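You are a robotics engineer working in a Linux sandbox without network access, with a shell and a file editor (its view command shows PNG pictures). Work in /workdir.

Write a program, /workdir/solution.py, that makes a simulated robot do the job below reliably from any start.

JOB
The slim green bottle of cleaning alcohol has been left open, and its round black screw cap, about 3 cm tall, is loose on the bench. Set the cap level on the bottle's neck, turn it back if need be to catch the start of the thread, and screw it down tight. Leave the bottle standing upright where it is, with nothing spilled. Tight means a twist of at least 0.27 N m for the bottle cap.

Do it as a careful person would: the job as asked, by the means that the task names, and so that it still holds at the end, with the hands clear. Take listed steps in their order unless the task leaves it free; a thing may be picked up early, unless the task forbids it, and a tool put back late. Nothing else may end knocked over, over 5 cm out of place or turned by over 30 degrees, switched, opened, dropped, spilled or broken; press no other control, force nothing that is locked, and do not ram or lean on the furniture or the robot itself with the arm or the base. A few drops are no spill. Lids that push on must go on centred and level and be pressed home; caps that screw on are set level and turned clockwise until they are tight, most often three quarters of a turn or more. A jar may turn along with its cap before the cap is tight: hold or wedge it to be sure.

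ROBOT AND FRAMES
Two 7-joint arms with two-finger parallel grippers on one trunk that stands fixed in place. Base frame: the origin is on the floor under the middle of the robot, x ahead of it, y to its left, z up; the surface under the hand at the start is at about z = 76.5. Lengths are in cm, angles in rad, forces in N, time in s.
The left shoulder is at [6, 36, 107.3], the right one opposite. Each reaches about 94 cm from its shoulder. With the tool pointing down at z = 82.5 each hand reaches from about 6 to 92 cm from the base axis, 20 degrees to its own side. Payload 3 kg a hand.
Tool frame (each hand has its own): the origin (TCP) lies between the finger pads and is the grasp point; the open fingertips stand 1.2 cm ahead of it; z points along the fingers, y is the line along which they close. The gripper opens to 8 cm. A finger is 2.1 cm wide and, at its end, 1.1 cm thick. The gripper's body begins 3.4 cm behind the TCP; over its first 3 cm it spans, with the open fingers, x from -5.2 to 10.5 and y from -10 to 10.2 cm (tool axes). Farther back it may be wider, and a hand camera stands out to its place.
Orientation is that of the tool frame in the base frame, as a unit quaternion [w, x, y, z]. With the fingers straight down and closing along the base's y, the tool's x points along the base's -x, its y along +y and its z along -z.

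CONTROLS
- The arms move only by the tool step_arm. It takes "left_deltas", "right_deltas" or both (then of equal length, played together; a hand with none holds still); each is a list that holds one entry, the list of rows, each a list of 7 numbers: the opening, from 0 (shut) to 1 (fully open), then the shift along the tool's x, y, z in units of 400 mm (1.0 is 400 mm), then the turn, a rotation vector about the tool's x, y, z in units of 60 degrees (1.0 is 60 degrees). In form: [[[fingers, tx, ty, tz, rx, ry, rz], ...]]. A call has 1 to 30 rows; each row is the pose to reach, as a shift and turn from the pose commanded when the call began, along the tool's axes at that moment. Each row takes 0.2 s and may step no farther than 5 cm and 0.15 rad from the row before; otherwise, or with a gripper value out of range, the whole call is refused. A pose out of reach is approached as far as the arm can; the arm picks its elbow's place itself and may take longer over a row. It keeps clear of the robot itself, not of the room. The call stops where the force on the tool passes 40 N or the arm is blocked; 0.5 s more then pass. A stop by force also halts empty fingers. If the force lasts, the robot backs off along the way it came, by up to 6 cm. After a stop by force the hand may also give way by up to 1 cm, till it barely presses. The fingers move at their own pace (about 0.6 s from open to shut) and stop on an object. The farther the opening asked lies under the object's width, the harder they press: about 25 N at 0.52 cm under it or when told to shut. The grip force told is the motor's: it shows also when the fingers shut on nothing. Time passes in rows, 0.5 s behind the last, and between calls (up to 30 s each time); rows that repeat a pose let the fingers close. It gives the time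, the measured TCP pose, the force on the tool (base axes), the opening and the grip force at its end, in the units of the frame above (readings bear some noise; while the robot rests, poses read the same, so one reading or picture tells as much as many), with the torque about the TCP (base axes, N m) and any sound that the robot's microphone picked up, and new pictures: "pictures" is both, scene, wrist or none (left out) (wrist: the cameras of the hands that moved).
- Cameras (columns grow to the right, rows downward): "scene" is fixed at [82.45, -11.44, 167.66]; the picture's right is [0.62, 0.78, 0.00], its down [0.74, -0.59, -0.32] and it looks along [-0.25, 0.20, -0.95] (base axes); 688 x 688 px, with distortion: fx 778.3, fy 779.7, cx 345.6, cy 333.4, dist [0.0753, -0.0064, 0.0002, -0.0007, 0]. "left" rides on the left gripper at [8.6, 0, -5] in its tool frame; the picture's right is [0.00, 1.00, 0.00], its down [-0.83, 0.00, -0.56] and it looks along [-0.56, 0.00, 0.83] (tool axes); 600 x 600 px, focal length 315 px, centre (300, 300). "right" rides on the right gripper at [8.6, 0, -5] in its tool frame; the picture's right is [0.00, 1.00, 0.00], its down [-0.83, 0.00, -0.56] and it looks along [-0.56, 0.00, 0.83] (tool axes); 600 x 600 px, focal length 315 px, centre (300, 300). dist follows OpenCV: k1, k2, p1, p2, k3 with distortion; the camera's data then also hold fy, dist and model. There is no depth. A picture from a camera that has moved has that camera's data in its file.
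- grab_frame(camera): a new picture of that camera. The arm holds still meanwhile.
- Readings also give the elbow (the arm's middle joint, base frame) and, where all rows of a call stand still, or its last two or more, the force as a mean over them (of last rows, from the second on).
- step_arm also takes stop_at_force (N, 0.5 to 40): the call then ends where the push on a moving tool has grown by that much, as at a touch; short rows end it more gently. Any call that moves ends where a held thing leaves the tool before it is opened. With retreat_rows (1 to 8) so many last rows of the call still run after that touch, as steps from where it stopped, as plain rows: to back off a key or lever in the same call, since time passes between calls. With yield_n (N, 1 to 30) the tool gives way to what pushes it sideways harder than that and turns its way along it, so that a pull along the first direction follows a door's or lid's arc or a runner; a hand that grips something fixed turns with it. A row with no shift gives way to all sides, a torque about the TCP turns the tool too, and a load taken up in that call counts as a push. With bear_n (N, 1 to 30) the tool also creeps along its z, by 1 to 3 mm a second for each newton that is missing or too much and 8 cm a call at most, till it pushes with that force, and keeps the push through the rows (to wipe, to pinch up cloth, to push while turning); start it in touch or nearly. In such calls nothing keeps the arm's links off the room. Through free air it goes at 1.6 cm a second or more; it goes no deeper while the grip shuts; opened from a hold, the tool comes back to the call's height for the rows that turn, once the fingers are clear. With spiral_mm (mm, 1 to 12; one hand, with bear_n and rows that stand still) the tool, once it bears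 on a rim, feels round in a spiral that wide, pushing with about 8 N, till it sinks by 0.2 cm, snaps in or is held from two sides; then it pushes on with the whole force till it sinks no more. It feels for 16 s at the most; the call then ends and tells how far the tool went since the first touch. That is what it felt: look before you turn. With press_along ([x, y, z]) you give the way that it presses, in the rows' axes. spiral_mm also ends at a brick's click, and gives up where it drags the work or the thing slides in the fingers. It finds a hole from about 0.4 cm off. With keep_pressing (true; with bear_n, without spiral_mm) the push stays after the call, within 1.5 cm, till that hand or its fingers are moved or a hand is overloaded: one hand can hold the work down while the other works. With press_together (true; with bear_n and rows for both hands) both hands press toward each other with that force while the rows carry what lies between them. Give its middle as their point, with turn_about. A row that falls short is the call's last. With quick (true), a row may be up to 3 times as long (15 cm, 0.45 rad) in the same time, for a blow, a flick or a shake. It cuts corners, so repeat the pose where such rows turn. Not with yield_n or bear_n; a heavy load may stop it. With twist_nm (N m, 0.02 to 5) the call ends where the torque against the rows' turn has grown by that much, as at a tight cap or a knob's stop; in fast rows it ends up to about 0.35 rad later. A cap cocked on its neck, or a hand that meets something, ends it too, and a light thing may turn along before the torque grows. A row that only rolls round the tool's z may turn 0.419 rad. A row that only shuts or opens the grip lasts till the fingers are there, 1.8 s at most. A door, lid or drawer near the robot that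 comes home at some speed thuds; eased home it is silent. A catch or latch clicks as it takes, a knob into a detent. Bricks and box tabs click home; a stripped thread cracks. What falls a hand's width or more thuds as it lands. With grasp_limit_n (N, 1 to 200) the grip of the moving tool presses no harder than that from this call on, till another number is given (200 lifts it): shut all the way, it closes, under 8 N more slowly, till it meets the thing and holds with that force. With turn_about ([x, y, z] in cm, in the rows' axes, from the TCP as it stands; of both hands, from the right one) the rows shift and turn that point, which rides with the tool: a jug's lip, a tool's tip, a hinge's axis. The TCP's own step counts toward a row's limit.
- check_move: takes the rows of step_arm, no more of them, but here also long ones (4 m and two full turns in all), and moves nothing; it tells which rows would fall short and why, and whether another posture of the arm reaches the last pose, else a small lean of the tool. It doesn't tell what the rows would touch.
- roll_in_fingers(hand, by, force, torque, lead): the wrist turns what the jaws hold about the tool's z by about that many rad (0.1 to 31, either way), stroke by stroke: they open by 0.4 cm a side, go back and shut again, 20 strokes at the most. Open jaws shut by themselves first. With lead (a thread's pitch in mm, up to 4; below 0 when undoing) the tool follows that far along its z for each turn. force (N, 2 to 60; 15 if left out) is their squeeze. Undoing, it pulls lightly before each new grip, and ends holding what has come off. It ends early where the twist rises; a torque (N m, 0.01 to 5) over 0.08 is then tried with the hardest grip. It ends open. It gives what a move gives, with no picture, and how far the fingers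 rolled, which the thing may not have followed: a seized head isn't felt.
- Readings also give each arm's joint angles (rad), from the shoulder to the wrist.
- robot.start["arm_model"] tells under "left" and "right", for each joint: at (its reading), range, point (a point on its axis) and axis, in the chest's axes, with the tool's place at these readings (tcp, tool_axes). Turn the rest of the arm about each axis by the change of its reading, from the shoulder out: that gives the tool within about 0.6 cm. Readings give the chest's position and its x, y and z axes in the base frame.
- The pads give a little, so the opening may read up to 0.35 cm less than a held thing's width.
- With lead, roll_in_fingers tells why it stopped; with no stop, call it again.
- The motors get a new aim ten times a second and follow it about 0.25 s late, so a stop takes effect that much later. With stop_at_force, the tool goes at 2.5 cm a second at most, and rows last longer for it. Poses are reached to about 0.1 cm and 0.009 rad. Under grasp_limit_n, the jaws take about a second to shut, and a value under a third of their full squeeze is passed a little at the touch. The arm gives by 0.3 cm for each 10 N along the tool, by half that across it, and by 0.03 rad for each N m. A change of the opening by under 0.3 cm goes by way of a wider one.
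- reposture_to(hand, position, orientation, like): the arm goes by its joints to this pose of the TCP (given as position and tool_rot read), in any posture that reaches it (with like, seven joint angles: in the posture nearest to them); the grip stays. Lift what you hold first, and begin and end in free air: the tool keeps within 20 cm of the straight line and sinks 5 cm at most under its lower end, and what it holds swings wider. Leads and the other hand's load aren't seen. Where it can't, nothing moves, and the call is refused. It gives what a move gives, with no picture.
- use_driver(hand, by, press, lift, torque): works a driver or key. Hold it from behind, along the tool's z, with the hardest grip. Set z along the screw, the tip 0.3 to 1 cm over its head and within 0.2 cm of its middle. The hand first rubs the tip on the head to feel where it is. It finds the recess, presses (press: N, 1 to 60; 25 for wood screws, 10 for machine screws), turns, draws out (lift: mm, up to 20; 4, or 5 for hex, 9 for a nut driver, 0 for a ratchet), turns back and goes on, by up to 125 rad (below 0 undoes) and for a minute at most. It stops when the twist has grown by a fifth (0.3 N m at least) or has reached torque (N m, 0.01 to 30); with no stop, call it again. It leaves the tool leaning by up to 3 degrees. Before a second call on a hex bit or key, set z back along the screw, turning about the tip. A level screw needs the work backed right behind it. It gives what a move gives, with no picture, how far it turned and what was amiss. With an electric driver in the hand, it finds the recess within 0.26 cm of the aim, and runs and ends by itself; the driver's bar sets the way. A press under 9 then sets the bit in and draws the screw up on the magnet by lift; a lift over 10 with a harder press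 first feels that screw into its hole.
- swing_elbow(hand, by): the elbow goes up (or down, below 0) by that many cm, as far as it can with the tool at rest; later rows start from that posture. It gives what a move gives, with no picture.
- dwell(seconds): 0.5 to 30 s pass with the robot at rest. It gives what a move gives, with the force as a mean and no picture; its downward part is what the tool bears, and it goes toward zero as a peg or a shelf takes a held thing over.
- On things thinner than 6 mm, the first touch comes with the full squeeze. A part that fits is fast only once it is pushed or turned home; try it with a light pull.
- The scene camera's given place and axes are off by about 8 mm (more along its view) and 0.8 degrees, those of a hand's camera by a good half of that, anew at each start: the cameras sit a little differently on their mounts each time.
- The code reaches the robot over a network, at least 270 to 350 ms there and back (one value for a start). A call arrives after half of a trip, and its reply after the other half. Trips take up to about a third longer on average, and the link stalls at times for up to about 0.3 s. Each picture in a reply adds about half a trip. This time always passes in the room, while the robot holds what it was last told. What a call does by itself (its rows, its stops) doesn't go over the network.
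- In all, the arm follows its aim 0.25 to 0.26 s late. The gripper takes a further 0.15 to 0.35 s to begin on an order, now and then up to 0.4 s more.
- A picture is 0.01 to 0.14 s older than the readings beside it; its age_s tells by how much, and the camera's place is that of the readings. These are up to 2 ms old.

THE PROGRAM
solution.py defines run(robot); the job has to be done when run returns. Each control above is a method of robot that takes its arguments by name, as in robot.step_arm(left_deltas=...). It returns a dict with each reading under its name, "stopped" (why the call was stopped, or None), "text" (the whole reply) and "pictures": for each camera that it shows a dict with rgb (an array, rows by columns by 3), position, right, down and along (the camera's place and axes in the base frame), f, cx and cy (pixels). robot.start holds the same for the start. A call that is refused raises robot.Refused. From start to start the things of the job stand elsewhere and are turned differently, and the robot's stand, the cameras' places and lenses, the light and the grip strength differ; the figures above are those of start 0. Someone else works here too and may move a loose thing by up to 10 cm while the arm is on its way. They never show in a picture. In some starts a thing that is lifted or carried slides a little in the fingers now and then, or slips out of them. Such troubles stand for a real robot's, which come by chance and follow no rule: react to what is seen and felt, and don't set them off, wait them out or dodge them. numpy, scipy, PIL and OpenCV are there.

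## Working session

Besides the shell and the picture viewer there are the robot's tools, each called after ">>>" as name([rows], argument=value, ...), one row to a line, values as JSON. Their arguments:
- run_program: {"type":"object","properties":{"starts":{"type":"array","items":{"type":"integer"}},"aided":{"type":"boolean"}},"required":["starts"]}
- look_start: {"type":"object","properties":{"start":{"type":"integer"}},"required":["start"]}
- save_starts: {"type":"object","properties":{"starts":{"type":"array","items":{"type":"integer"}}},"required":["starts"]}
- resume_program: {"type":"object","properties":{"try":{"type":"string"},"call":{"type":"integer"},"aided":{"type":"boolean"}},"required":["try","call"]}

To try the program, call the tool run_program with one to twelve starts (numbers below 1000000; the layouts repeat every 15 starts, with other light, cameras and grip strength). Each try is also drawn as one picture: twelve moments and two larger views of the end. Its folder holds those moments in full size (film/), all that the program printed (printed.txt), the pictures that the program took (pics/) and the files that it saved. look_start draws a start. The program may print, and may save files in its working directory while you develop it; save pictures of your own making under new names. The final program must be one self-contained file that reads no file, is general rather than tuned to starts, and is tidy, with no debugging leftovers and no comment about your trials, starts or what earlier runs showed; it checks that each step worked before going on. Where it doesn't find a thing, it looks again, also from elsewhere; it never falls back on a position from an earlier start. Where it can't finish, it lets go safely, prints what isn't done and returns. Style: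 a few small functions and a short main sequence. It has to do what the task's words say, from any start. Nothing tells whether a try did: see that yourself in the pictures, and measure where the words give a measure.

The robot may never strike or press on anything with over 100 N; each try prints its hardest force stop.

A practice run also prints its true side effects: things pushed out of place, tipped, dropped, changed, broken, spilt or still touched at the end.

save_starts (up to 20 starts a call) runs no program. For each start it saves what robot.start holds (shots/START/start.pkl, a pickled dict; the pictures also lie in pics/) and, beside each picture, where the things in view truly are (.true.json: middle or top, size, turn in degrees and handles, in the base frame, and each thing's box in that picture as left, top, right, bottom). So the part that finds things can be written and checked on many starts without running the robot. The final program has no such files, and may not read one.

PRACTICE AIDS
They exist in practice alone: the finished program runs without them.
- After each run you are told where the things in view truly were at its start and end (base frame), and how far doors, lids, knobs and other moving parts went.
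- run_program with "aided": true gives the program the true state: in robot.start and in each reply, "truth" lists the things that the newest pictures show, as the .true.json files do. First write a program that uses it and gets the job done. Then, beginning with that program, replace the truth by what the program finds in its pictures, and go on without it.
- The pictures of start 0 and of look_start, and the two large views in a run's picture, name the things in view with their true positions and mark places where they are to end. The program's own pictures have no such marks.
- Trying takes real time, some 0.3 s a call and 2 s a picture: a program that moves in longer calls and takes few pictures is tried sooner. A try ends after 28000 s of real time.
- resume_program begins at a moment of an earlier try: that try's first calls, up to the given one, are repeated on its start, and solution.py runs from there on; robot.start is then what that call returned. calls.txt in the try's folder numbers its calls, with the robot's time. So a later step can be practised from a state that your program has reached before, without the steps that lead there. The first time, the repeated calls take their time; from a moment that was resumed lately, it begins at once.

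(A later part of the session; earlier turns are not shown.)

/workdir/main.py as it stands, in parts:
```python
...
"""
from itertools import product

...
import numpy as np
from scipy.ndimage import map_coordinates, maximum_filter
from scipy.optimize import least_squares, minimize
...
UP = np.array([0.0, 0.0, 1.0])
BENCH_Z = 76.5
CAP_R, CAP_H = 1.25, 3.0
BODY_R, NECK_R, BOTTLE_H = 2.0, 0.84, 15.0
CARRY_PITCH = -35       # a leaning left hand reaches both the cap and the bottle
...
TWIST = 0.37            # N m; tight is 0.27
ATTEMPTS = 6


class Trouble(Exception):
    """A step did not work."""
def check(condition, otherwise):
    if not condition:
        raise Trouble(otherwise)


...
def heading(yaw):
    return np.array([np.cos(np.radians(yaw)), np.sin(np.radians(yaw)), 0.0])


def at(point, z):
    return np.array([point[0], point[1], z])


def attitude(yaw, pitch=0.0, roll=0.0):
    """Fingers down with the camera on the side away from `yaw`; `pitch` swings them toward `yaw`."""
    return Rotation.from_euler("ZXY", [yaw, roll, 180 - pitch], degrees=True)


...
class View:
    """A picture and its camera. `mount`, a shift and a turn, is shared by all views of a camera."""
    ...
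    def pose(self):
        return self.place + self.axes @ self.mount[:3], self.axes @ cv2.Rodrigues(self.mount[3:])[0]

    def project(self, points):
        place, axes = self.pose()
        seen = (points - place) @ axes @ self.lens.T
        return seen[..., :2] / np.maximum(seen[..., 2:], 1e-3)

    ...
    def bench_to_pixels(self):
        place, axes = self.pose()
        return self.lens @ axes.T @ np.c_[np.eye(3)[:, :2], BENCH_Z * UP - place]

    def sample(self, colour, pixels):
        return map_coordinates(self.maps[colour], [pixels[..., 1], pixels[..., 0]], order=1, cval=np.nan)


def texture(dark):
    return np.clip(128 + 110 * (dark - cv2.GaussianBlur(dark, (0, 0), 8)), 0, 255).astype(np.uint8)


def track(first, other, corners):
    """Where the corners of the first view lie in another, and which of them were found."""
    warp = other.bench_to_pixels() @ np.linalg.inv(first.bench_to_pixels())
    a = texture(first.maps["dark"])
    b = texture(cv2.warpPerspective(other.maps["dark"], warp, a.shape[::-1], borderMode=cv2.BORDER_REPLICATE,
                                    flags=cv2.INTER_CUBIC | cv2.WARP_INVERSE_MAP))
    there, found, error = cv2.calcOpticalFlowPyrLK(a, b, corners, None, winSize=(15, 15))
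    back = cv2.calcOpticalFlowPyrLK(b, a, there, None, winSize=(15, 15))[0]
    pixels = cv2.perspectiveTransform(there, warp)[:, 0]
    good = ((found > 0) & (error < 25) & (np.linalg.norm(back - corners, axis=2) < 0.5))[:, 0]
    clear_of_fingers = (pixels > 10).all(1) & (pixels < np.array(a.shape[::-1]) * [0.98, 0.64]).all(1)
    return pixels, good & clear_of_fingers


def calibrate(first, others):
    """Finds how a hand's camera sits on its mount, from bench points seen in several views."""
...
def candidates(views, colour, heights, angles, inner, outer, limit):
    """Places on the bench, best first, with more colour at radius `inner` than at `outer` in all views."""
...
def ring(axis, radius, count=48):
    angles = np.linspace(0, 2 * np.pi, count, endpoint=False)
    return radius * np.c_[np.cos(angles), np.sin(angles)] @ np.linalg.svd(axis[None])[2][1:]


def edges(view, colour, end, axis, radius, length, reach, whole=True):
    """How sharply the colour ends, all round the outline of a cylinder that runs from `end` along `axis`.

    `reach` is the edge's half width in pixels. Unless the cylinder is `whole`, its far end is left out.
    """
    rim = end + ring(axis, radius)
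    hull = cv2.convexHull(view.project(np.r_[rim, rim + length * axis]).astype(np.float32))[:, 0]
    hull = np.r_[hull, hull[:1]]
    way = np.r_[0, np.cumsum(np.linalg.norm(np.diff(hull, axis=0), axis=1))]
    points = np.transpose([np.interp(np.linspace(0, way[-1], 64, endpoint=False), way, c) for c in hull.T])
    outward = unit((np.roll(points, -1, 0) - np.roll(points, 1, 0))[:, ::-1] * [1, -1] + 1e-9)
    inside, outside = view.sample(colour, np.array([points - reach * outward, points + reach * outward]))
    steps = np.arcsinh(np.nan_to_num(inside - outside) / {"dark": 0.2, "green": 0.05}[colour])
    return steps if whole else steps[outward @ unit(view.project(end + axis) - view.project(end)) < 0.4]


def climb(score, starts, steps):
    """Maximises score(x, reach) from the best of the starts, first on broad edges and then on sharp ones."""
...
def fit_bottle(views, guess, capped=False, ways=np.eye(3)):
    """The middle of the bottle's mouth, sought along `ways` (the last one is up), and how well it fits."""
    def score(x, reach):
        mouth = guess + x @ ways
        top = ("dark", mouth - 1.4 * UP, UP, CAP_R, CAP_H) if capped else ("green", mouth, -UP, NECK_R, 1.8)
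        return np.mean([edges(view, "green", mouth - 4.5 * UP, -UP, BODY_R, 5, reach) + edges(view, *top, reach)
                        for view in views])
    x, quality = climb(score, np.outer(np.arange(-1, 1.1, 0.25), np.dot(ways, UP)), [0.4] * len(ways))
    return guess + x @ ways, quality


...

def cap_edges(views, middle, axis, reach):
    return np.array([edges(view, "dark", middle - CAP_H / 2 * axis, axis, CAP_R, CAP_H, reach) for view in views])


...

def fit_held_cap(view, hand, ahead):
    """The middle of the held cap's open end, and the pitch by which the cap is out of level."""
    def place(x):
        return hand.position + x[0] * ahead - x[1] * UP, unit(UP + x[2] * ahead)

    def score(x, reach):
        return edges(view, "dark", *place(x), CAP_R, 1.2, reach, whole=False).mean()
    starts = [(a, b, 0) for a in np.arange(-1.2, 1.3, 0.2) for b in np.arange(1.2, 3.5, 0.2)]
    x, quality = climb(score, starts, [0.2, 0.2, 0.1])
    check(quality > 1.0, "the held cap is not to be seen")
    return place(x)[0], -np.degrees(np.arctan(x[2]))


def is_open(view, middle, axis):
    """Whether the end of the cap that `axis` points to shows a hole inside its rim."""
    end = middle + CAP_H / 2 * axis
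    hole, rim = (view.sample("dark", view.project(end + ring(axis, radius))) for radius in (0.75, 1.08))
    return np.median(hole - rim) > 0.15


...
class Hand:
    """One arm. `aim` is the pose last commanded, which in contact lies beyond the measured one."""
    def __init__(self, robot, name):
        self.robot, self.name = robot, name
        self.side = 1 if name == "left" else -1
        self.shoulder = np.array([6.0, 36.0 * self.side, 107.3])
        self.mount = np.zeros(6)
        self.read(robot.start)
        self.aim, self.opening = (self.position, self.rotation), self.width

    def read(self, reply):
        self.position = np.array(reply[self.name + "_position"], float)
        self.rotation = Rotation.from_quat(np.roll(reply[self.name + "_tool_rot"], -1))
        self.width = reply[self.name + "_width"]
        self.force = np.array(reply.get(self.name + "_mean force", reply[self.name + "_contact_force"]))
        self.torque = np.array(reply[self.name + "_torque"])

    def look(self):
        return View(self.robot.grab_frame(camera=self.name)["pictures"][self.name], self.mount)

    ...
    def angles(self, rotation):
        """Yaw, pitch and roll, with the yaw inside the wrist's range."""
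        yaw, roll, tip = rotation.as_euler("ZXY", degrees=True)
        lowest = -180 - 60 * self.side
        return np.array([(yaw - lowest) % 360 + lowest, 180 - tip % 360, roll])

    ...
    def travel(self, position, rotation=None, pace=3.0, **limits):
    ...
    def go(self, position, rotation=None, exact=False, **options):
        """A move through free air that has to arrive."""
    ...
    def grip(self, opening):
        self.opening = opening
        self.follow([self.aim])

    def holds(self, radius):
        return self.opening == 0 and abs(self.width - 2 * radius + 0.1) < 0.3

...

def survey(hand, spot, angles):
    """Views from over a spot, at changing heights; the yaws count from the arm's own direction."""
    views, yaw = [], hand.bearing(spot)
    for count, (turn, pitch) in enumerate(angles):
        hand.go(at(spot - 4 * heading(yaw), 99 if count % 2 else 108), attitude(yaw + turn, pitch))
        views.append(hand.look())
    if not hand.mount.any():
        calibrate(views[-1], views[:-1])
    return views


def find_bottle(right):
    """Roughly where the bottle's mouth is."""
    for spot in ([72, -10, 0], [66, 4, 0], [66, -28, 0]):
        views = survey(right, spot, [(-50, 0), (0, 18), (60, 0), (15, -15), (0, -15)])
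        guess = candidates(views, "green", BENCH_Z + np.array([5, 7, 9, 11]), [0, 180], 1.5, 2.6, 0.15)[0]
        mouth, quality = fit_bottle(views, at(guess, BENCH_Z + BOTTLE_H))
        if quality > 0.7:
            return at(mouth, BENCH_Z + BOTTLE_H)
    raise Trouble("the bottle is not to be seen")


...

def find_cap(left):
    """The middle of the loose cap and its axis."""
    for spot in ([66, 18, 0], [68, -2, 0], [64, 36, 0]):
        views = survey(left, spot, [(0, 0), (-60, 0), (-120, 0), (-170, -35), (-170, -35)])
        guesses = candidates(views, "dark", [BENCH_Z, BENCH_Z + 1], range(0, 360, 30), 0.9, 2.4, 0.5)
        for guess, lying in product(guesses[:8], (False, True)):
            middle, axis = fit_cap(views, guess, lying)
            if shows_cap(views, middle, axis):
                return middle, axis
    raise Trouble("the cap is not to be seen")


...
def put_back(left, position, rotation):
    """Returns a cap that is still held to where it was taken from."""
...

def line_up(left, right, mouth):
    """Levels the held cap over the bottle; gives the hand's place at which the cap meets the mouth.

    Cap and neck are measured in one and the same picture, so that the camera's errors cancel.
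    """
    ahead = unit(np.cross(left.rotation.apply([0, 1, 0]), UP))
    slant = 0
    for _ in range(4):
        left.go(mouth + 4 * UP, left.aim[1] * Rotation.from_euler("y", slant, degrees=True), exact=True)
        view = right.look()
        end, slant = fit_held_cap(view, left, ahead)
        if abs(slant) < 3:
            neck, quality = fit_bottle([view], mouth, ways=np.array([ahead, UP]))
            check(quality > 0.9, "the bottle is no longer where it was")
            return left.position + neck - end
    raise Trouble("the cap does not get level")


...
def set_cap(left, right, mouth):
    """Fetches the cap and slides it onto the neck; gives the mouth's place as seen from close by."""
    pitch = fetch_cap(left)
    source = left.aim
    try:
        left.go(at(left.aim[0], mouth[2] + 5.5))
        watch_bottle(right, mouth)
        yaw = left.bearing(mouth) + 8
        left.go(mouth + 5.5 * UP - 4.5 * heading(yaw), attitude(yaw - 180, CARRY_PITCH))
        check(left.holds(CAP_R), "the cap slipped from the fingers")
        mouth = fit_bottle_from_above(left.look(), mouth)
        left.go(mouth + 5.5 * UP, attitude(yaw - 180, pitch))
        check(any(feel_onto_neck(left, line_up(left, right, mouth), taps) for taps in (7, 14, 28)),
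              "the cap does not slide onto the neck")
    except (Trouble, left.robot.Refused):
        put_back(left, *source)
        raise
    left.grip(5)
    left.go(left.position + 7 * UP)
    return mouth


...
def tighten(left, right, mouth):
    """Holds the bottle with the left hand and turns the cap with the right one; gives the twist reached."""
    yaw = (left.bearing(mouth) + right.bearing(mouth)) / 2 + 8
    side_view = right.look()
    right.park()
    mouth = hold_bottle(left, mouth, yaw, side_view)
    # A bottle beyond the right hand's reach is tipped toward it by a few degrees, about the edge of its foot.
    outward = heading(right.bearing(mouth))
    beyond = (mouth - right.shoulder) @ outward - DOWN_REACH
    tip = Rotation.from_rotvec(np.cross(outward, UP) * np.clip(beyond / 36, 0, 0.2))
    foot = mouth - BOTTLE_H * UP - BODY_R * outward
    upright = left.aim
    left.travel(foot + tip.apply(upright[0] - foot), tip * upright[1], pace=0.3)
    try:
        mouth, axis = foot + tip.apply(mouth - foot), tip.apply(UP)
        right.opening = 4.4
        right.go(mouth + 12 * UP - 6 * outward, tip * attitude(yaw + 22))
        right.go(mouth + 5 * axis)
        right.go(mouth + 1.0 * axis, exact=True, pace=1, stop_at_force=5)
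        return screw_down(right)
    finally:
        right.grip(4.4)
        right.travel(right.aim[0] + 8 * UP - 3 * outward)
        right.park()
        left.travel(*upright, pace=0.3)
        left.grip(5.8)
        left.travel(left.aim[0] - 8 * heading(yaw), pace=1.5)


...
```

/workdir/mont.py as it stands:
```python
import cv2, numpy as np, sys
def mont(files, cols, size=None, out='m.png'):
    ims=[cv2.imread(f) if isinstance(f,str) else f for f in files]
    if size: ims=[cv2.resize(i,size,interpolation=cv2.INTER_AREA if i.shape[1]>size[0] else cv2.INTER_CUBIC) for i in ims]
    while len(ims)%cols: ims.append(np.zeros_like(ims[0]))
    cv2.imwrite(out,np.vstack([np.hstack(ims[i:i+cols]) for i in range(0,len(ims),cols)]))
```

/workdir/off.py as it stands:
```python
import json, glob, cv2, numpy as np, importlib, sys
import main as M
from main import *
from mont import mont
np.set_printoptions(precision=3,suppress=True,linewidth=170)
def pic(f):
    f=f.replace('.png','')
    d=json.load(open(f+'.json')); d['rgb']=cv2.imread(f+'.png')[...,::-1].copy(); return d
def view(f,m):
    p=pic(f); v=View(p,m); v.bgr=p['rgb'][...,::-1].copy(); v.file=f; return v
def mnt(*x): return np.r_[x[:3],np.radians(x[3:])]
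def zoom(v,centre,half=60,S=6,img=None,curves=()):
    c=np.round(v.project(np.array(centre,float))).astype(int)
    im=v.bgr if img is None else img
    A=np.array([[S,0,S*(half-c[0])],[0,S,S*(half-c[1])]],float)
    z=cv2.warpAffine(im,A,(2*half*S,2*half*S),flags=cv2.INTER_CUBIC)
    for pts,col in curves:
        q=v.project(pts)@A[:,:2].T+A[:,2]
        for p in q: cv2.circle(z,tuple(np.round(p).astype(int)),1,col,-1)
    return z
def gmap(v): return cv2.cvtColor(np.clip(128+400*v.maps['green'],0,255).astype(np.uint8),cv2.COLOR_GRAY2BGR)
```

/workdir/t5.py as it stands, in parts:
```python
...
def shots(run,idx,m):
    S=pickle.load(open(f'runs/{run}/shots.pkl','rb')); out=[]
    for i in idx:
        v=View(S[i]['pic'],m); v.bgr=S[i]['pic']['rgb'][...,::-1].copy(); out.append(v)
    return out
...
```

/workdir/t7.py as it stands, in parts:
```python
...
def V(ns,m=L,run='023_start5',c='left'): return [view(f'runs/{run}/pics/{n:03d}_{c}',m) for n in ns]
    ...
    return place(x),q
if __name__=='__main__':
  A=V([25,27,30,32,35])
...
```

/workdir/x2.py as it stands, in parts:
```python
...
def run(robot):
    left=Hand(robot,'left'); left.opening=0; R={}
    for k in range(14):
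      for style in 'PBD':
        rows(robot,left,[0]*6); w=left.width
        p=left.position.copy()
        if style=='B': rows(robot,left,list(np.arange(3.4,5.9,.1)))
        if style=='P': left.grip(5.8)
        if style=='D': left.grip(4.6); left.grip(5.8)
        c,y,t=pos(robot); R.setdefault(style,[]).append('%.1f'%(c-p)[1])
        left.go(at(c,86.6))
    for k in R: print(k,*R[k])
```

```bash
cd /workdir; cp main.py main_v2.py; python - <<'E'
s=open('main.py').read()
def rep(a,b,n=1):
    global s
    assert s.count(a)==n,(a,s.count(a)); s=s.replace(a,b)
rep("from scipy.ndimage import map_coordinates, maximum_filter","from scipy.ndimage import map_coordinates, maximum_filter")
rep('''def track(first, other, corners):
    """Where the corners of the first view lie in another, and which of them were found."""
    warp = other.bench_to_pixels() @ np.linalg.inv(first.bench_to_pixels())
    a = texture(first.maps["dark"])
    b = texture(cv2.warpPerspective(other.maps["dark"], warp, a.shape[::-1], borderMode=cv2.BORDER_REPLICATE,
                                    flags=cv2.INTER_CUBIC | cv2.WARP_INVERSE_MAP))
''','''def overlay(view, other):
    """The other view's darkness, warped so that the bench lies as it does in `view`, and that warp."""
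    warp = other.bench_to_pixels() @ np.linalg.inv(view.bench_to_pixels())
    dark = other.maps["dark"]
    return cv2.warpPerspective(dark, warp, dark.shape[::-1], borderMode=cv2.BORDER_REPLICATE,
                               flags=cv2.INTER_CUBIC | cv2.WARP_INVERSE_MAP), warp


def track(first, other, corners):
    """Where the corners of the first view lie in another, and which of them were found."""
    warped, warp = overlay(first, other)
    a, b = texture(first.maps["dark"]), texture(warped)
''')
rep('''{"dark": 0.2, "green": 0.05}[colour])''','''(0.05 if colour == "green" else 0.2))''')
rep('''    x, quality = climb(score, np.outer(np.arange(-1, 1.1, 0.25), np.dot(ways, UP)), [0.4] * len(ways))
''','''    starts = product(*[np.arange(-1.5, 1.6, 0.5)] * (len(ways) - 1), np.arange(-1, 1.1, 0.25))
    x, quality = climb(score, starts, [0.4] * len(ways))
''')
a=s.index('def cap_edges'); b=s.index('def fit_held_cap')
s=s[:a]+'''def cap_edges(views, middle, axis, reach, colour="dark"):
    """The cap's edges in each view. An edge of something "new" has to be the edge of something dark too."""
    return np.array([np.min([edges(view, name, middle - CAP_H / 2 * axis, axis, CAP_R, CAP_H, reach)
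                             for name in {"dark", colour}], 0) for view in views])


def fit_cap(views, guess, colour):
    """The middle and the axis of a standing or lying cap near the guess."""
    def fit(axis_at):
        def score(x, reach):
            steps = cap_edges(views, x[:3], axis_at(x[3]), reach, colour)
            return np.sinh(steps).clip(0, 3.5).mean() - max(LOWEST_Z + CAP_R - x[2], 0)
        spread = np.random.default_rng(0).uniform(-1, 1, (120, 4)) * [0.7, 0.7, 1, 90]
        x, quality = climb(score, np.r_[guess, 0] + spread, [0.4, 0.4, 0.4, 15])
        return x[:3], axis_at(x[3]), quality
    return max(fit(lambda yaw: UP), fit(heading), key=lambda found: found[2])[:2]


def clutter(views, middle, yaw):
    """How unlike the bench it is where the fingers come down. A spot is free if any view looks through it."""
    def colours(view, spots):
        return np.transpose([view.sample(name, view.project(spots)) for name in ("dark", "green")]) * [1, 3]
    spots = middle + [a * heading(yaw) + b * heading(yaw + 90) for a in (-1, 0, 1) for b in (-3, -2, 2, 3)]
    bench = [np.median(colours(view, middle + ring(UP, 3.5)), 0) for view in views]
    unlike = [np.abs(colours(view, spots) - colour).sum(1) for view, colour in zip(views, bench)]
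    return np.nan_to_num(unlike, nan=1).min(0).mean()


'''+s[b:]
rep("BENCH_Z = 76.5\n","BENCH_Z = 76.5\nLOWEST_Z = BENCH_Z - 1.7\n")
rep('''        self.mount = np.zeros(6)
''','''        self.mount, self.first_views, self.views = np.zeros(6), {}, []
''')
a=s.index('def survey'); b=s.index('def find_bottle')
s=s[:a]+'''def survey(hand, spot, angles):
    """Views from over a spot, at changing heights; the yaws count from the arm's own direction.

    When a spot is surveyed again, the views also tell what is new there since the first time.
    """
    views, yaw, hand.opening = [], hand.bearing(spot), 8
    for count, (turn, pitch) in enumerate(angles):
        hand.go(at(spot - 4 * heading(yaw), 99 if count % 2 else 108), attitude(yaw + turn, pitch))
        views.append(hand.look())
    if not hand.mount.any():
        calibrate(views[-1], views[:-1])
    for view, first in zip(views, hand.first_views.get(spot, [])):
        view.maps["new"] = view.maps["dark"] - overlay(view, first)[0]
    hand.first_views.setdefault(spot, views)
    hand.views = views
    return views


'''+s[b:]
rep("([72, -10, 0], [66, 4, 0], [66, -28, 0])","((72, -10, 0), (66, 4, 0), (66, -28, 0))")
a=s.index('def find_cap'); b=s.index('def line_up')
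s=s[:a]+'''def spot_cap(views, colour, count, share):
    """The first of a few likely places at which at least `share` of the cap's outline shows as an edge."""
    if colour in views[0].maps:
        for guess in candidates(views, colour, [BENCH_Z, BENCH_Z + 1], range(0, 360, 30), 0.9, 2.4, 0.5)[:count]:
            middle, axis = fit_cap(views, guess, colour)
            if np.median(np.quantile(cap_edges(views, middle, axis, 1.3, colour), 1 - share, axis=1)) > 0.7:
                return middle, axis, views


def find_cap(left, right):
    """The middle of the loose cap, its axis and the views that show it.

    A cap that has fallen or was moved shows as something new, even right beside other dark things.
    """
    for spot in ((66, 18, 0), (68, -2, 0), (64, 36, 0)):
        survey(left, spot, [(0, 0), (-60, 0), (-120, 0), (-170, -35), (-170, -35)])
        found = (spot_cap(left.views, "new", 2, 0.4) or spot_cap(right.views, "new", 2, 0.4)
                 or spot_cap(left.views, "dark", 5, 0.85))
        if found:
            return found
    raise Trouble("the cap is not to be seen")


def freest_grasp(left, views, middle, mouth, yaws, pitch):
    """The hand's attitude, out of those with these yaws, that has most room for fingers and hand."""
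    def hits_bottle(yaw):
        points = attitude(yaw, pitch).inv().apply(mouth - np.outer(range(30), UP) - middle)
        return ((points > [-8, -13, -40]) & (points < [13, 13, -1])).all(1).any()
    bearing = left.bearing(middle)
    yaws = [np.clip(left.angles(attitude(yaw))[0], bearing - 203, bearing + 113) for yaw in yaws]
    costs = [clutter(views, middle, yaw) + hits_bottle(yaw) + 0.004 * rank for rank, yaw in enumerate(yaws)]
    return attitude(yaws[np.argmin(costs)], pitch) if min(costs) < CLUTTER else None


def look_at_cap(left, middle, axis, rotation):
    """Hovers over the cap; tells whether the end that `axis` points to is open."""
    check(rotation is not None, "there is no room to grasp the cap")
    left.opening = 4.4
    left.go(at(left.aim[0], 99))
    left.go(at(middle, 99), rotation)
    left.go(middle + 6 * UP)
    view = left.look()
    check(np.quantile(cap_edges([view], middle, axis, 5), 0.6) > 0.7, "the cap is no longer where it was")
    return is_open(view, middle, axis)


def grasp_cap(left, place, radius=CAP_R):
    left.go(place, exact=True, pace=1, stop_at_force=3)
    left.grip(0)
    check(left.holds(radius), "the fingers missed the cap")


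def put_down(left, position, rotation):
    """Sets the cap down, if it is still held, and opens the fingers."""
    left.grip(0)
    if left.width > 1:
        left.travel(at(left.aim[0], 99))
        left.travel(at(position, 99), rotation)
        left.travel(position + 3 * UP)
        left.travel(position, stop_at_force=3)
    left.grip(4.4)
    left.travel(at(left.aim[0], 99))


def fetch_cap(left, right, mouth):
    """Grasps the cap near its closed end; gives the hand's pitch at which the cap is level.

    A cap that cannot be grasped so is first laid on its side at the place where it was first seen.
    """
    for _ in range(3):
        middle, axis, views = find_cap(left, right)
        left.first_place = middle if left.first_place is None else left.first_place
        grasp = partial(freest_grasp, left, views, middle, mouth)
        yaws = left.bearing(middle) - 170 + np.array(sorted(range(-30, 150, 10), key=abs))
        along = np.degrees(np.arctan2(-axis[1], -axis[0]))
        if axis[2] and not look_at_cap(left, middle, axis, grasp(yaws, CARRY_PITCH)):
            grasp_cap(left, middle + 0.9 * axis)
            return CARRY_PITCH
        if not axis[2] and grasp([along, along + 180], 0) is not None:
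            for end, yaw in ((axis, along), (-axis, along + 180)):
                if not look_at_cap(left, middle, end, grasp([yaw], 0)):
                    grasp_cap(left, middle + 0.9 * end + 0.3 * UP)
                    return -90
        look_at_cap(left, middle, axis, grasp(yaws, 15) if axis[2] else grasp([along - 90, along + 90], 0))
        grasp_cap(left, middle + 0.3 * UP, CAP_R if axis[2] else CAP_H / 2)
        put_down(left, left.first_place + 0.8 * UP, attitude(yaws[0], -50 if axis[2] else 0))
    raise Trouble("the cap does not come to lie so that it can be grasped")


'''+s[b:]
rep("from itertools import product","from functools import partial\nfrom itertools import product")
rep("self.mount, self.first_views, self.views = np.zeros(6), {}, []","self.mount, self.first_views, self.views, self.first_place = np.zeros(6), {}, [], None")
rep("ATTEMPTS = 6\n","CLUTTER = 0.25\nATTEMPTS = 6\n")
rep("pitch = fetch_cap(left)","pitch = fetch_cap(left, right, mouth)")
rep("put_back(left, *source)","put_down(left, *source)")
rep("        left.grip(5.8)\n","        left.grip(4.6)\n        left.grip(5.8)\n")
open('main.py','w').write(s)
E
cat > t8.py <<'E'
from t7 import *
A=V([25,27,30,32,35])
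for ns in ([84,86,88,91,93],[137,139,142,144,146]):
    B=V(ns)
    for a,b in zip(A,B): b.maps['new']=b.maps['dark']-overlay(b,a)[0]
    t=time.time(); r=spot_cap(B,'new',2,.4); print(r[:2],time.time()-t)
    print(np.array([clutter(B,r[0],y) for y in range(0,180,10)]).round(2))
t=time.time(); r=spot_cap(A,'dark',5,.85); print(r[:2],time.time()-t)
print(np.array([clutter(A,r[0],y) for y in range(0,180,10)]).round(2))
from t5 import shots
C=shots('019_start8',range(2,8),mnt(-0.03,-0.16,0.21,.04,.04,-.06)); r=spot_cap(C,'dark',5,.85); print(r[:2])
E
python t8.py
```

```text
(array([69.377, 15.266, 76.264]), array([0., 0., 1.])) 9.193082332611084
[0.51 0.67 0.73 0.82 0.63 0.7  0.51 0.47 0.33 0.3  0.21 0.25 0.3  0.29 0.43 0.42 0.49 0.55]
(array([69.379, 15.256, 76.187]), array([0., 0., 1.])) 9.252426624298096
[0.54 0.65 0.65 0.58 0.48 0.46 0.42 0.28 0.31 0.27 0.22 0.25 0.29 0.3  0.42 0.4  0.46 0.54]
(array([62.023, 19.986, 76.211]), array([0., 0., 1.])) 6.501443147659302
[0.05 0.06 0.05 0.04 0.04 0.03 0.03 0.03 0.03 0.03 0.03 0.04 0.04 0.04 0.04 0.05 0.06 0.06]
(array([64.619, 25.081, 76.179]), array([ 0.999, -0.042,  0.   ]))
```

```bash
cd /workdir; sed -i 's/^CLUTTER = 0.25/CLUTTER = 0.42/' main.py; cat > tail.py <<'E'


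# ======== development tracing
import functools, time
np.set_printoptions(precision=2, suppress=True, linewidth=170)
_P=[]; _LOG=[]
def _fmt(v):
    if isinstance(v,(tuple,list)): return ' '.join(_fmt(x) for x in v)
    if isinstance(v,(float,np.floating)): return '%.2f'%v
    return str(v)
def _wrap(name,show=lambda a,r:_fmt(r),tag=None):
    f=globals()[name]
    @functools.wraps(f)
    def g(*a,**k):
        r=f(*a,**k); s=show(a,r)
        if s is not None:
            _LOG.append('## '+name+' '+s)
            if tag: _P.append(tag+' '+s)
        return r
    globals()[name]=g
_climb=climb; _Q=[0]
def climb(*a):
    r=_climb(*a); _Q[0]=r; return r
_wrap('fit_bottle')
_wrap('fit_bottle_from_above',lambda a,r:_fmt(_Q[0]))
_wrap('fit_held_cap',lambda a,r:_fmt(_Q[0]))
_wrap('fit_cap',lambda a,r:_fmt([a[2],r,np.quantile(cap_edges(a[0],*r,1.3,a[2]),[.15,.6],axis=1).round(1).tolist()]))
_wrap('spot_cap',lambda a,r:r and _fmt([a[1],r[0].round(1),r[1][:2] if not r[1][2] else 'up']),tag='cap')
_wrap('freest_grasp',lambda a,r:'None' if r is None else _fmt([a[0].angles(r)[:2].round(),clutter(a[1],a[2],a[0].angles(r)[0])]))
def _io(a,r):
    v,m,ax=a; h,q=(v.sample("dark", v.project(m+1.5*ax + ring(ax, r))) for r in (0.75, 1.08)); return '%.2f'%(np.median(h-q))
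_wrap('is_open',_io,tag='open')
_wrap('calibrate',lambda a,r:_fmt([a[0].mount[:3],np.degrees(a[0].mount[3:])]))
_TW=[]
_wrap('turn_step',lambda a,r:_TW.append((a[1],round(100*r))))
def _tc(a,r):
    s='%d'%sum(t[0] for t in _TW); _LOG.append('## twists '+' '.join(str(t[1]) for t in _TW)); _TW.clear(); return s
_wrap('turn_cap',_tc,tag='turn')
_read=Hand.read
def _r(self,reply):
    _read(self,reply)
    h=self.name; o='left' if h=='right' else 'right'
    _LOG.append(f"{reply['t']} {h[0]} {self.position} {self.angles(self.rotation).round(0)} w{self.width} g{reply[h+'_gripper_force']} F{self.force} T{self.torque} J{np.round(reply[h+'_joint angles'],1)} oF{reply[o+'_contact_force']} {reply.get('stopped') or ''} "+' '.join(l for l in reply.get('text','').split('\n') if 'out of reach' in l or 'heard' in l))
    _F[0]=max(_F[0],np.linalg.norm(self.force))
    if reply.get('stopped'): _P.append(f"STOP t{reply['t']} {self.position.round(0)} "+reply['stopped'].split(': ')[1][:22])
_F=[0]
Hand.read=_r
_look=Hand.look; _T=[None]
def _l(self):
    r=self.robot.grab_frame(camera=self.name)
    for o in r.get('truth',[]):
        if o['name']=='bottle cap' and self.opening>0:
            s=f"{o['centre']} y{o['yaw']} t{o.get('tilt')}"
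            if s!=_T[0]: _LOG.append('## TRUE '+s); _T[0]=s; _TT[0]=s
    _LOG.append('## look '+self.name)
    return View(r["pictures"][self.name], self.mount)
_TT=[None]
Hand.look=_l
_fc=find_cap
def find_cap(*a):
    try: return _fc(*a)
    finally:
        if _TT[0]: _P.append('TRUE '+_TT[0])
_feel=feel_onto_neck
def feel_onto_neck(left,o,taps):
    n=len(_LOG)
    try: return _feel(left,o,taps)
    finally: _P.append(f'taps {len(_LOG)-n} {(left.position-o)[:2]}')
_run=run
def run(robot):
    try: _run(robot)
    finally:
        open('log.txt','w').write('\n'.join(_LOG))
        print(' | '.join(_P)[:1500],'maxF %.0f'%_F[0])
E
cat > inj.py <<'E'


# ======== drop injection
ATTEMPTS=8
_sc=set_cap; _N=[0]; NDROP=3
def set_cap(left,right,mouth):
    if _N[0]>=NDROP: return _sc(left,right,mouth)
    _N[0]+=1
    rng=np.random.default_rng(int(abs(left.mount[0])*1e6)+int(abs(right.mount[0])*1e6)+_N[0])
    pitch=fetch_cap(left,right,mouth)
    f=rng.uniform(-.3,.9)
    a=at(left.aim[0],97); yaw=left.bearing(mouth)+8; b=mouth+5.5*UP-4.5*heading(yaw)
    if f>0: left.go(a); left.go(a,attitude(yaw-180,pitch))
    else: a,b=left.aim[0],a; f=1+f/.45
    n=int(np.linalg.norm(b-a)/3)+1; k=max(int(f*n)-2,0); m=min(k+4,n)
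    back=left.aim[1].inv()
    rows=[np.r_[0 if i<k else 3.0/8,back.apply((b-a)*(i+1)/n)/40,0,0,0].tolist() for i in range(m)]
    left.read(left.robot.step_arm(left_deltas=[rows])); left.aim=left.position,left.rotation
    left.grip(4.4); _P.append(f'DROP p{pitch} {left.position.round(0)}')
    raise Trouble('inj')
E
cat main.py tail.py inj.py > solution.py; python -c "import solution"
```

```text
(no output)
```

>>> run_program(starts=[5,8,4], aided=true)

```text
start 5: the program ran to its end; ended at 703 s after 330 calls; force stops 0; side effects: red probe is still touched; alcohol/cap was dropped, not set down; picture: runs/029_start5/film.png
truly, at the start (base frame, cm): alcohol bottle middle [76.2, -8.1, 84.0], turned 98.0 degrees; short stand iron plug middle [53.7, -28.0, 80.1], turned 90.0 degrees; spring stand iron plug middle [53.7, -34.0, 80.1], turned 90.0 degrees; iron strip switch middle [53.6, -22.5, 78.1], turned to -12.0 degrees (shut -12.0, open 12.0); bottle cap middle [62.0, 20.0, 76.5], turned -90.0 degrees; tweezer leaf middle [53.2, 25.9, 75.4], turned to -0.0 degrees (shut 0.0, open 4.0); tweezers middle [52.9, 27.2, 75.5], turned 76.0 degrees; spring stand iron cord middle [67.1, -24.8, 78.0]; worn green sponge middle [66.8, -16.2, 78.0]; desoldering pump middle [65.7, 12.5, 76.3], turned -173.0 degrees; short stand iron cord middle [68.1, -26.3, 77.1]; spare led board middle [72.0, -20.1, 79.3], turned -93.0 degrees; pump release button middle [69.6, 12.9, 77.5], slid to -0.0 (shut 0.0, open 0.3); empty bulb housing middle [60.0, 2.8, 76.9], turned 71.0 degrees; flux brush middle [69.1, -28.9, 77.0], turned -85.0 degrees; bridge rectifier middle [66.2, 26.0, 75.2], turned -98.0 degrees
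truly, at the end (base frame, cm): alcohol bottle middle [76.2, -8.1, 84.0], turned 98.0 degrees; bottle cap middle [57.0, 32.2, 76.3], turned -168.0 degrees; red test probe middle [59.4, 34.6, 75.5], turned 97.0 degrees; red probe lead middle [55.5, 36.2, 75.3]; tweezer leaf middle [52.9, 26.0, 75.4], turned to -0.0 degrees (shut 0.0, open 4.0); tweezers middle [52.7, 27.3, 75.5], turned 73.0 degrees; driver chip middle [53.3, 38.0, 75.1], turned -50.0 degrees; thread seal tape spool middle [66.1, 32.0, 76.3], turned -90.0 degrees; amber screwdriver middle [66.4, 39.3, 75.7], turned -151.0 degrees; bridge rectifier middle [66.2, 26.0, 75.2], turned -98.0 degrees; black probe lead middle [59.7, 46.9, 75.4]; faulty led board middle [63.7, 46.2, 77.8], turned -104.0 degrees; red probe plug middle [59.5, 47.4, 75.4], turned -98.0 degrees; faulty led bulb middle [67.5, 45.2, 76.9], turned -104.0 degrees; red tester clip middle [58.4, 50.2, 75.5], turned -98.0 degrees; desoldering pump middle [65.7, 12.5, 76.3], turned -173.0 degrees
truly, parts that move: iron strip switch turns from -12 (shut) to 12 (open) degrees: -12 at the start, -12 to -12 on the way, -12 at the end; tweezer leaf turns from 0 (shut) to 4 (open) degrees: -0 at the start, -0 to -0 on the way, -0 at the end; pump release button slides from 0 (shut) to 3 (open) mm: -0 at the start, -0 to -0 on the way, -0 at the end; spring stand iron heat wheel turns from 0 (shut) to 270 (open) degrees: 162 at the start, 162 to 162 on the way, 162 at the end; short stand iron heat wheel turns from 0 (shut) to 270 (open) degrees: 162 at the start, 162 to 162 on the way, 162 at the end; pump plunger slides from 0 (shut) to 40 (open) mm: 38 at the start, 38 to 38 on the way, 38 at the end; multimeter dial turns from 0 (shut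) to 345 (open) degrees: 345 at the start, 345 to 345 on the way, 345 at the end; multimeter power button slides from 0 (shut) to 2 (open) mm: -0 at the start, -0 to -0 on the way, -0 at the end
Trouble: inj.
Trouble: inj.
Trouble: the left hand fell short.
Trouble: the left hand stopped in row 6 (left hand): the force on the tool changed by as much as was asked; the commanded pose now lies on the row's line, as far along as the tool got.
Trouble: the left hand stopped in row 6 (left hand): the force on the tool changed by as much as was asked; the commanded pose now lies on the row's line, as far along as the tool got.
Trouble: the left hand stopped in row 6 (left hand): the force on the tool changed by as much as was asked; the commanded pose now lies on the row's line, as far along as the tool got.
Trouble: the left hand stopped in row 6 (left hand): the force on the tool changed by as much as was asked; the commanded pose now lies on the row's line, as far along as the tool got.
Trouble: the left hand stopped in row 6 (left hand): the force on the tool changed by as much as was asked; the commanded pose now lies on the row's line, as far along as the tool got.
Not done: the cap is not screwed on tight.
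cap dark [62.  20.  76.3] up | TRUE [62.0, 20.0, 76.5] y-90.0 t0 | open 0.01 | DROP p-35 [67.  7. 97.] | cap new [76.2 31.8 76. ] [0.58 0.81] | TRUE [76.1, 31.7, 76.3] y-34.0 t90 | open 0.38 | open -0.02 | DROP p-90 [76. 31. 88.] | cap new [75.6 32.1 76.1] [0.58 0.82] | TRUE [75.5, 32.1, 76.2] y-35.0 t90 | open 0.41 | open -0.00 | cap new [57.  32.2 76.1] [ 0.19 -0.98] | TRUE [57.0, 32.2, 76.3] y-168.0 t90 | open 0.23 | open -0.00 | STOP t358.8 [57. 33. 77.] the force on the tool  | cap new [57.  32.2 76.1] [ 0.19 -0.98] | TRUE [57.0, 32.2, 76.3] y-168.0 t90 | open 0.19 | open 0.02 | STOP t449.9 [57. 33. 77.] the force on the tool  | cap new [57.  32.2 76.2] [ 0.18 -0.98] | TRUE [57.0, 32.2, 76.3] y-168.0 t90 | open 0.21 | open -0.03 | STOP t535.5 [57. 33. 77.] the force on the tool  | cap new [57.  32.2 76.1] [ 0.21 -0.98] | TRUE [57.0, 32.2, 76.3] y-168.0 t90 | open 0.21 | open -0.02 | STOP t622.5 [57. 33. 77.] the force on the tool  | cap new [57.  32.2 76.1] [ 0.18 -0.98] | TRUE [57.0, 32.2, 76.3] y-168.0 t90 | open 0.06 | STOP t701.2 [57. 31. 77.] the force on the tool  maxF 2

start 8: the program ran to its end; ended at 560 s after 278 calls; force stops 0; side effects: none; picture: runs/029_start8/film.png
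truly, at the start (base frame, cm): alcohol bottle middle [81.8, -2.7, 84.0], turned -164.0 degrees; short stand iron plug middle [58.7, -23.0, 80.1], turned 90.0 degrees; iron strip switch middle [58.6, -17.5, 78.1], turned to -12.0 degrees (shut -12.0, open 12.0); spring stand iron plug middle [58.7, -29.0, 80.1], turned 90.0 degrees; tweezers middle [57.9, 32.2, 75.5], turned 76.0 degrees; tweezer leaf middle [58.2, 30.9, 75.4], turned to -0.0 degrees (shut 0.0, open 4.0); bottle cap middle [67.0, 25.0, 76.5], turned -90.0 degrees; empty bulb housing middle [65.0, 7.8, 76.9], turned 71.0 degrees; desoldering pump middle [70.7, 17.5, 76.3], turned -173.0 degrees; worn green sponge middle [71.8, -11.2, 78.0]; spring stand iron cord middle [72.1, -19.8, 78.0]; pump release button middle [74.6, 17.9, 77.5], slid to -0.0 (shut 0.0, open 0.3); red probe lead middle [60.5, 41.2, 75.3]; red test probe middle [64.4, 39.6, 75.5], turned 97.0 degrees
truly, at the end (base frame, cm): alcohol bottle middle [81.6, -2.7, 84.0], turned -172.0 degrees; spring stand iron plug middle [58.7, -29.0, 80.1], turned 90.0 degrees; short stand iron plug middle [58.7, -23.0, 80.1], turned 90.0 degrees; tweezers middle [57.9, 32.2, 75.5], turned 76.0 degrees; tweezer leaf middle [58.2, 30.9, 75.4], turned to -0.0 degrees (shut 0.0, open 4.0); red probe lead middle [60.5, 41.2, 75.3]; driver chip middle [58.3, 43.0, 75.1], turned -50.0 degrees; red test probe middle [64.4, 39.6, 75.5], turned 97.0 degrees; thread seal tape spool middle [71.1, 37.0, 76.3], turned -90.0 degrees; amber screwdriver middle [71.4, 44.3, 75.7], turned -151.0 degrees; iron strip switch middle [58.6, -17.5, 78.1], turned to -12.0 degrees (shut -12.0, open 12.0); bridge rectifier middle [71.2, 31.0, 75.2], turned -98.0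 degrees; faulty led board middle [68.7, 51.2, 77.8], turned -104.0 degrees; black probe lead middle [64.7, 51.9, 75.4]; red probe plug middle [64.5, 52.4, 75.4], turned -98.0 degrees; spring stand iron cord middle [72.1, -19.8, 78.0]
truly, parts that move: iron strip switch turns from -12 (shut) to 12 (open) degrees: -12 at the start, -12 to -12 on the way, -12 at the end; tweezer leaf turns from 0 (shut) to 4 (open) degrees: -0 at the start, -0 to -0 on the way, -0 at the end; pump release button slides from 0 (shut) to 3 (open) mm: -0 at the start, -0 to -0 on the way, -0 at the end; spring stand iron heat wheel turns from 0 (shut) to 270 (open) degrees: 162 at the start, 162 to 162 on the way, 162 at the end; pump plunger slides from 0 (shut) to 40 (open) mm: 38 at the start, 38 to 38 on the way, 38 at the end; short stand iron heat wheel turns from 0 (shut) to 270 (open) degrees: 162 at the start, 162 to 162 on the way, 162 at the end; multimeter dial turns from 0 (shut) to 345 (open) degrees: 345 at the start, 345 to 345 on the way, 345 at the end
Trouble: the left hand stopped in row 7 (left hand): the held thing left the tool; the commanded pose is now the measured one.
Trouble: the left hand fell short.
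Trouble: the left hand stopped in row 6 (left hand): the force on the tool changed by as much as was asked; the commanded pose now lies on the row's line, as far along as the tool got.
The cap is on and tight, with a twist of 0.32 N m.
cap dark [67.  25.  76.4] up | TRUE [67.0, 25.0, 76.5] y-90.0 t0 | open -0.01 | STOP t74.7 [67. 25. 97.] the held thing left th | cap new [64.7 23.3 76.2] [0.69 0.73] | TRUE [64.7, 23.3, 76.3] y-43.0 t90 | open 0.41 | open 0.01 | cap new [60.4 23.4 76.4] up | TRUE [60.4, 23.4, 76.5] y156.0 t180 | open 0.28 | open 0.55 | cap new [66.7 25.2 76. ] [ 1.   -0.06] | TRUE [66.7, 25.1, 76.3] y87.0 t90 | open 0.02 | STOP t308.6 [68. 25. 76.] the force on the tool  | cap new [66.7 25.2 76. ] [ 1.   -0.06] | TRUE [66.7, 25.1, 76.3] y87.0 t90 | open 0.02 | taps 8 [-0.02  0.  ] | turn 150 | turn 118 maxF 4

start 4: the program ran to its end; ended at 526 s after 251 calls; force stops 0; side effects: none; picture: runs/029_start4/film.png
truly, at the start (base frame, cm): alcohol bottle middle [71.3, -12.7, 84.0], turned -72.0 degrees; short stand iron plug middle [48.7, -33.0, 80.1], turned 90.0 degrees; spring stand iron cord middle [62.1, -29.8, 78.0]; worn green sponge middle [61.8, -21.2, 78.0]; iron strip switch middle [48.6, -27.5, 78.1], turned to -12.0 degrees (shut -12.0, open 12.0); spare led board middle [67.0, -25.1, 79.3], turned -93.0 degrees; spring stand iron plug middle [48.7, -39.0, 80.1], turned 90.0 degrees; short stand iron cord middle [63.1, -31.3, 77.1]; bottle cap middle [57.0, 15.0, 76.5], turned -90.0 degrees; flux brush middle [64.1, -33.9, 77.0], turned -85.0 degrees; spare led bulb middle [70.9, -25.3, 78.4], turned -93.0 degrees; spare bulb diffuser middle [69.5, -33.0, 78.3], turned -90.0 degrees; teal sponge middle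 [64.7, -13.6, 78.3]; thread seal tape spool middle [61.1, 27.0, 76.3], turned -90.0 degrees; bridge rectifier middle [61.2, 21.0, 75.2], turned -98.0 degrees; tweezer leaf middle [48.2, 20.9, 75.4], turned to -0.0 degrees (shut 0.0, open 4.0)
truly, at the end (base frame, cm): alcohol bottle middle [71.3, -12.7, 84.0], turned -72.0 degrees; spring stand iron plug middle [48.7, -39.0, 80.1], turned 90.0 degrees; short stand iron plug middle [48.7, -33.0, 80.1], turned 90.0 degrees; spring stand iron cord middle [62.1, -29.8, 78.0]; iron strip switch middle [48.6, -27.5, 78.1], turned to -12.0 degrees (shut -12.0, open 12.0); short stand iron cord middle [63.1, -31.3, 77.1]; flux brush middle [64.1, -33.9, 77.0], turned -85.0 degrees; spare bulb diffuser middle [69.5, -33.0, 78.3], turned -90.0 degrees; spare led board middle [67.0, -25.1, 79.3], turned -93.0 degrees; worn green sponge middle [61.8, -21.2, 78.0]; spare led bulb middle [70.9, -25.3, 78.4], turned -93.0 degrees; multimeter dial middle [77.4, 14.6, 79.8], turned to 345.0 degrees (shut 0.0, open 345.0); pump release button middle [64.6, 7.9, 77.5], slid to -0.0 (shut 0.0, open 0.3); thread seal tape spool middle [61.1, 27.0, 76.3], turned -90.0 degrees; bridge rectifier middle [61.2, 21.0, 75.2], turned -98.0 degrees; pump plunger middle [66.3, 8.1, 76.6], slid to 3.8 (shut 0.0, open 4.0)
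truly, parts that move: iron strip switch turns from -12 (shut) to 12 (open) degrees: -12 at the start, -12 to -12 on the way, -12 at the end; tweezer leaf turns from 0 (shut) to 4 (open) degrees: -0 at the start, -0 to -0 on the way, -0 at the end; spring stand iron heat wheel turns from 0 (shut) to 270 (open) degrees: 162 at the start, 162 to 162 on the way, 162 at the end; short stand iron heat wheel turns from 0 (shut) to 270 (open) degrees: 162 at the start, 162 to 162 on the way, 162 at the end; multimeter dial turns from 0 (shut) to 345 (open) degrees: 345 at the start, 345 to 345 on the way, 345 at the end; pump release button slides from 0 (shut) to 3 (open) mm: -0 at the start, -0 to -0 on the way, -0 at the end; multimeter power button slides from 0 (shut) to 2 (open) mm: -0 at the start, -0 to -0 on the way, -0 at the end; pump plunger slides from 0 (shut) to 40 (open) mm: 38 at the start, 38 to 38 on the way, 38 at the end
Trouble: inj.
Trouble: there is no room to grasp the cap.
Trouble: there is no room to grasp the cap.
Trouble: there is no room to grasp the cap.
Trouble: there is no room to grasp the cap.
Trouble: there is no room to grasp the cap.
Trouble: there is no room to grasp the cap.
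Trouble: there is no room to grasp the cap.
Not done: the cap is not screwed on tight.
cap dark [57.  15.  76.3] up | TRUE [57.0, 15.0, 76.5] y-90.0 t0 | open -0.02 | DROP p-35 [ 67. -11.  97.] | cap new [65.2 -3.7 76.8] [ 0.2  -0.98] | TRUE [65.1, -3.6, 76.9] y-157.0 t84 | cap new [65.2 -3.7 76.8] [ 0.2  -0.98] | TRUE [65.1, -3.6, 76.9] y-157.0 t84 | cap new [65.2 -3.7 76.8] [ 0.2  -0.98] | TRUE [65.1, -3.6, 76.9] y-157.0 t84 | cap new [65.2 -3.7 76.8] [ 0.18 -0.98] | TRUE [65.1, -3.6, 76.9] y-157.0 t84 | cap new [65.2 -3.8 76.8] [ 0.2  -0.98] | TRUE [65.1, -3.6, 76.9] y-157.0 t84 | cap new [65.2 -3.7 76.8] [ 0.21 -0.98] | TRUE [65.1, -3.6, 76.9] y-157.0 t84 | cap new [65.2 -3.7 76.8] [ 0.19 -0.98] | TRUE [65.1, -3.6, 76.9] y-157.0 t84 maxF 2
```

```bash
cd /workdir; cat > hov.py <<'E'
from off import *
import re
def hovers(run):
    """(file, mount, middle, axis-of-fit, value) for each is_open call"""
    L=open(f'runs/{run}/log.txt').read().split('\n')
    files=sorted(f for f in glob.glob(f'runs/{run}/pics/*.png') if '/000_' not in f)
    n=-1; out=[]; cal=[]; num=lambda s:[float(x) for x in re.findall(r'-?\d+\.?\d*',s)]
    for l in L:
        if l.startswith('## look'): n+=1
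        if l.startswith('## calibrate'): cal.append(mnt(*num(l)))
        if l.startswith('## fit_cap'): last=num(l)[:6]
        if l.startswith('## spot_cap'): fit=np.array(last)
        if l.startswith('## is_open'):
            v=view(files[n],cal[1]); m,ax=fit[:3],fit[3:]
            if not ax[2] and (v.pose()[0]-m)@ax<0: ax=-ax
            out.append((v,m,ax,num(l)[0]))
    return out
if __name__=='__main__':
    H=hovers('029_start5')+hovers('029_start8'); Z=[]
    for v,m,ax,val in H:
        z=zoom(v,m+1.0*ax,50,4,img=np.clip(v.bgr*2.0,0,255).astype(np.uint8),curves=[(m+1.5*ax+ring(ax,r,24),(0,255,0)) for r in (.75,1.08)])
        cv2.putText(z,str(val),(5,25),0,.9,(0,0,255),2); Z.append(z)
    mont(Z,6,(270,270),'v/a.png')
E
python hov.py
```

```text
(no output)
```

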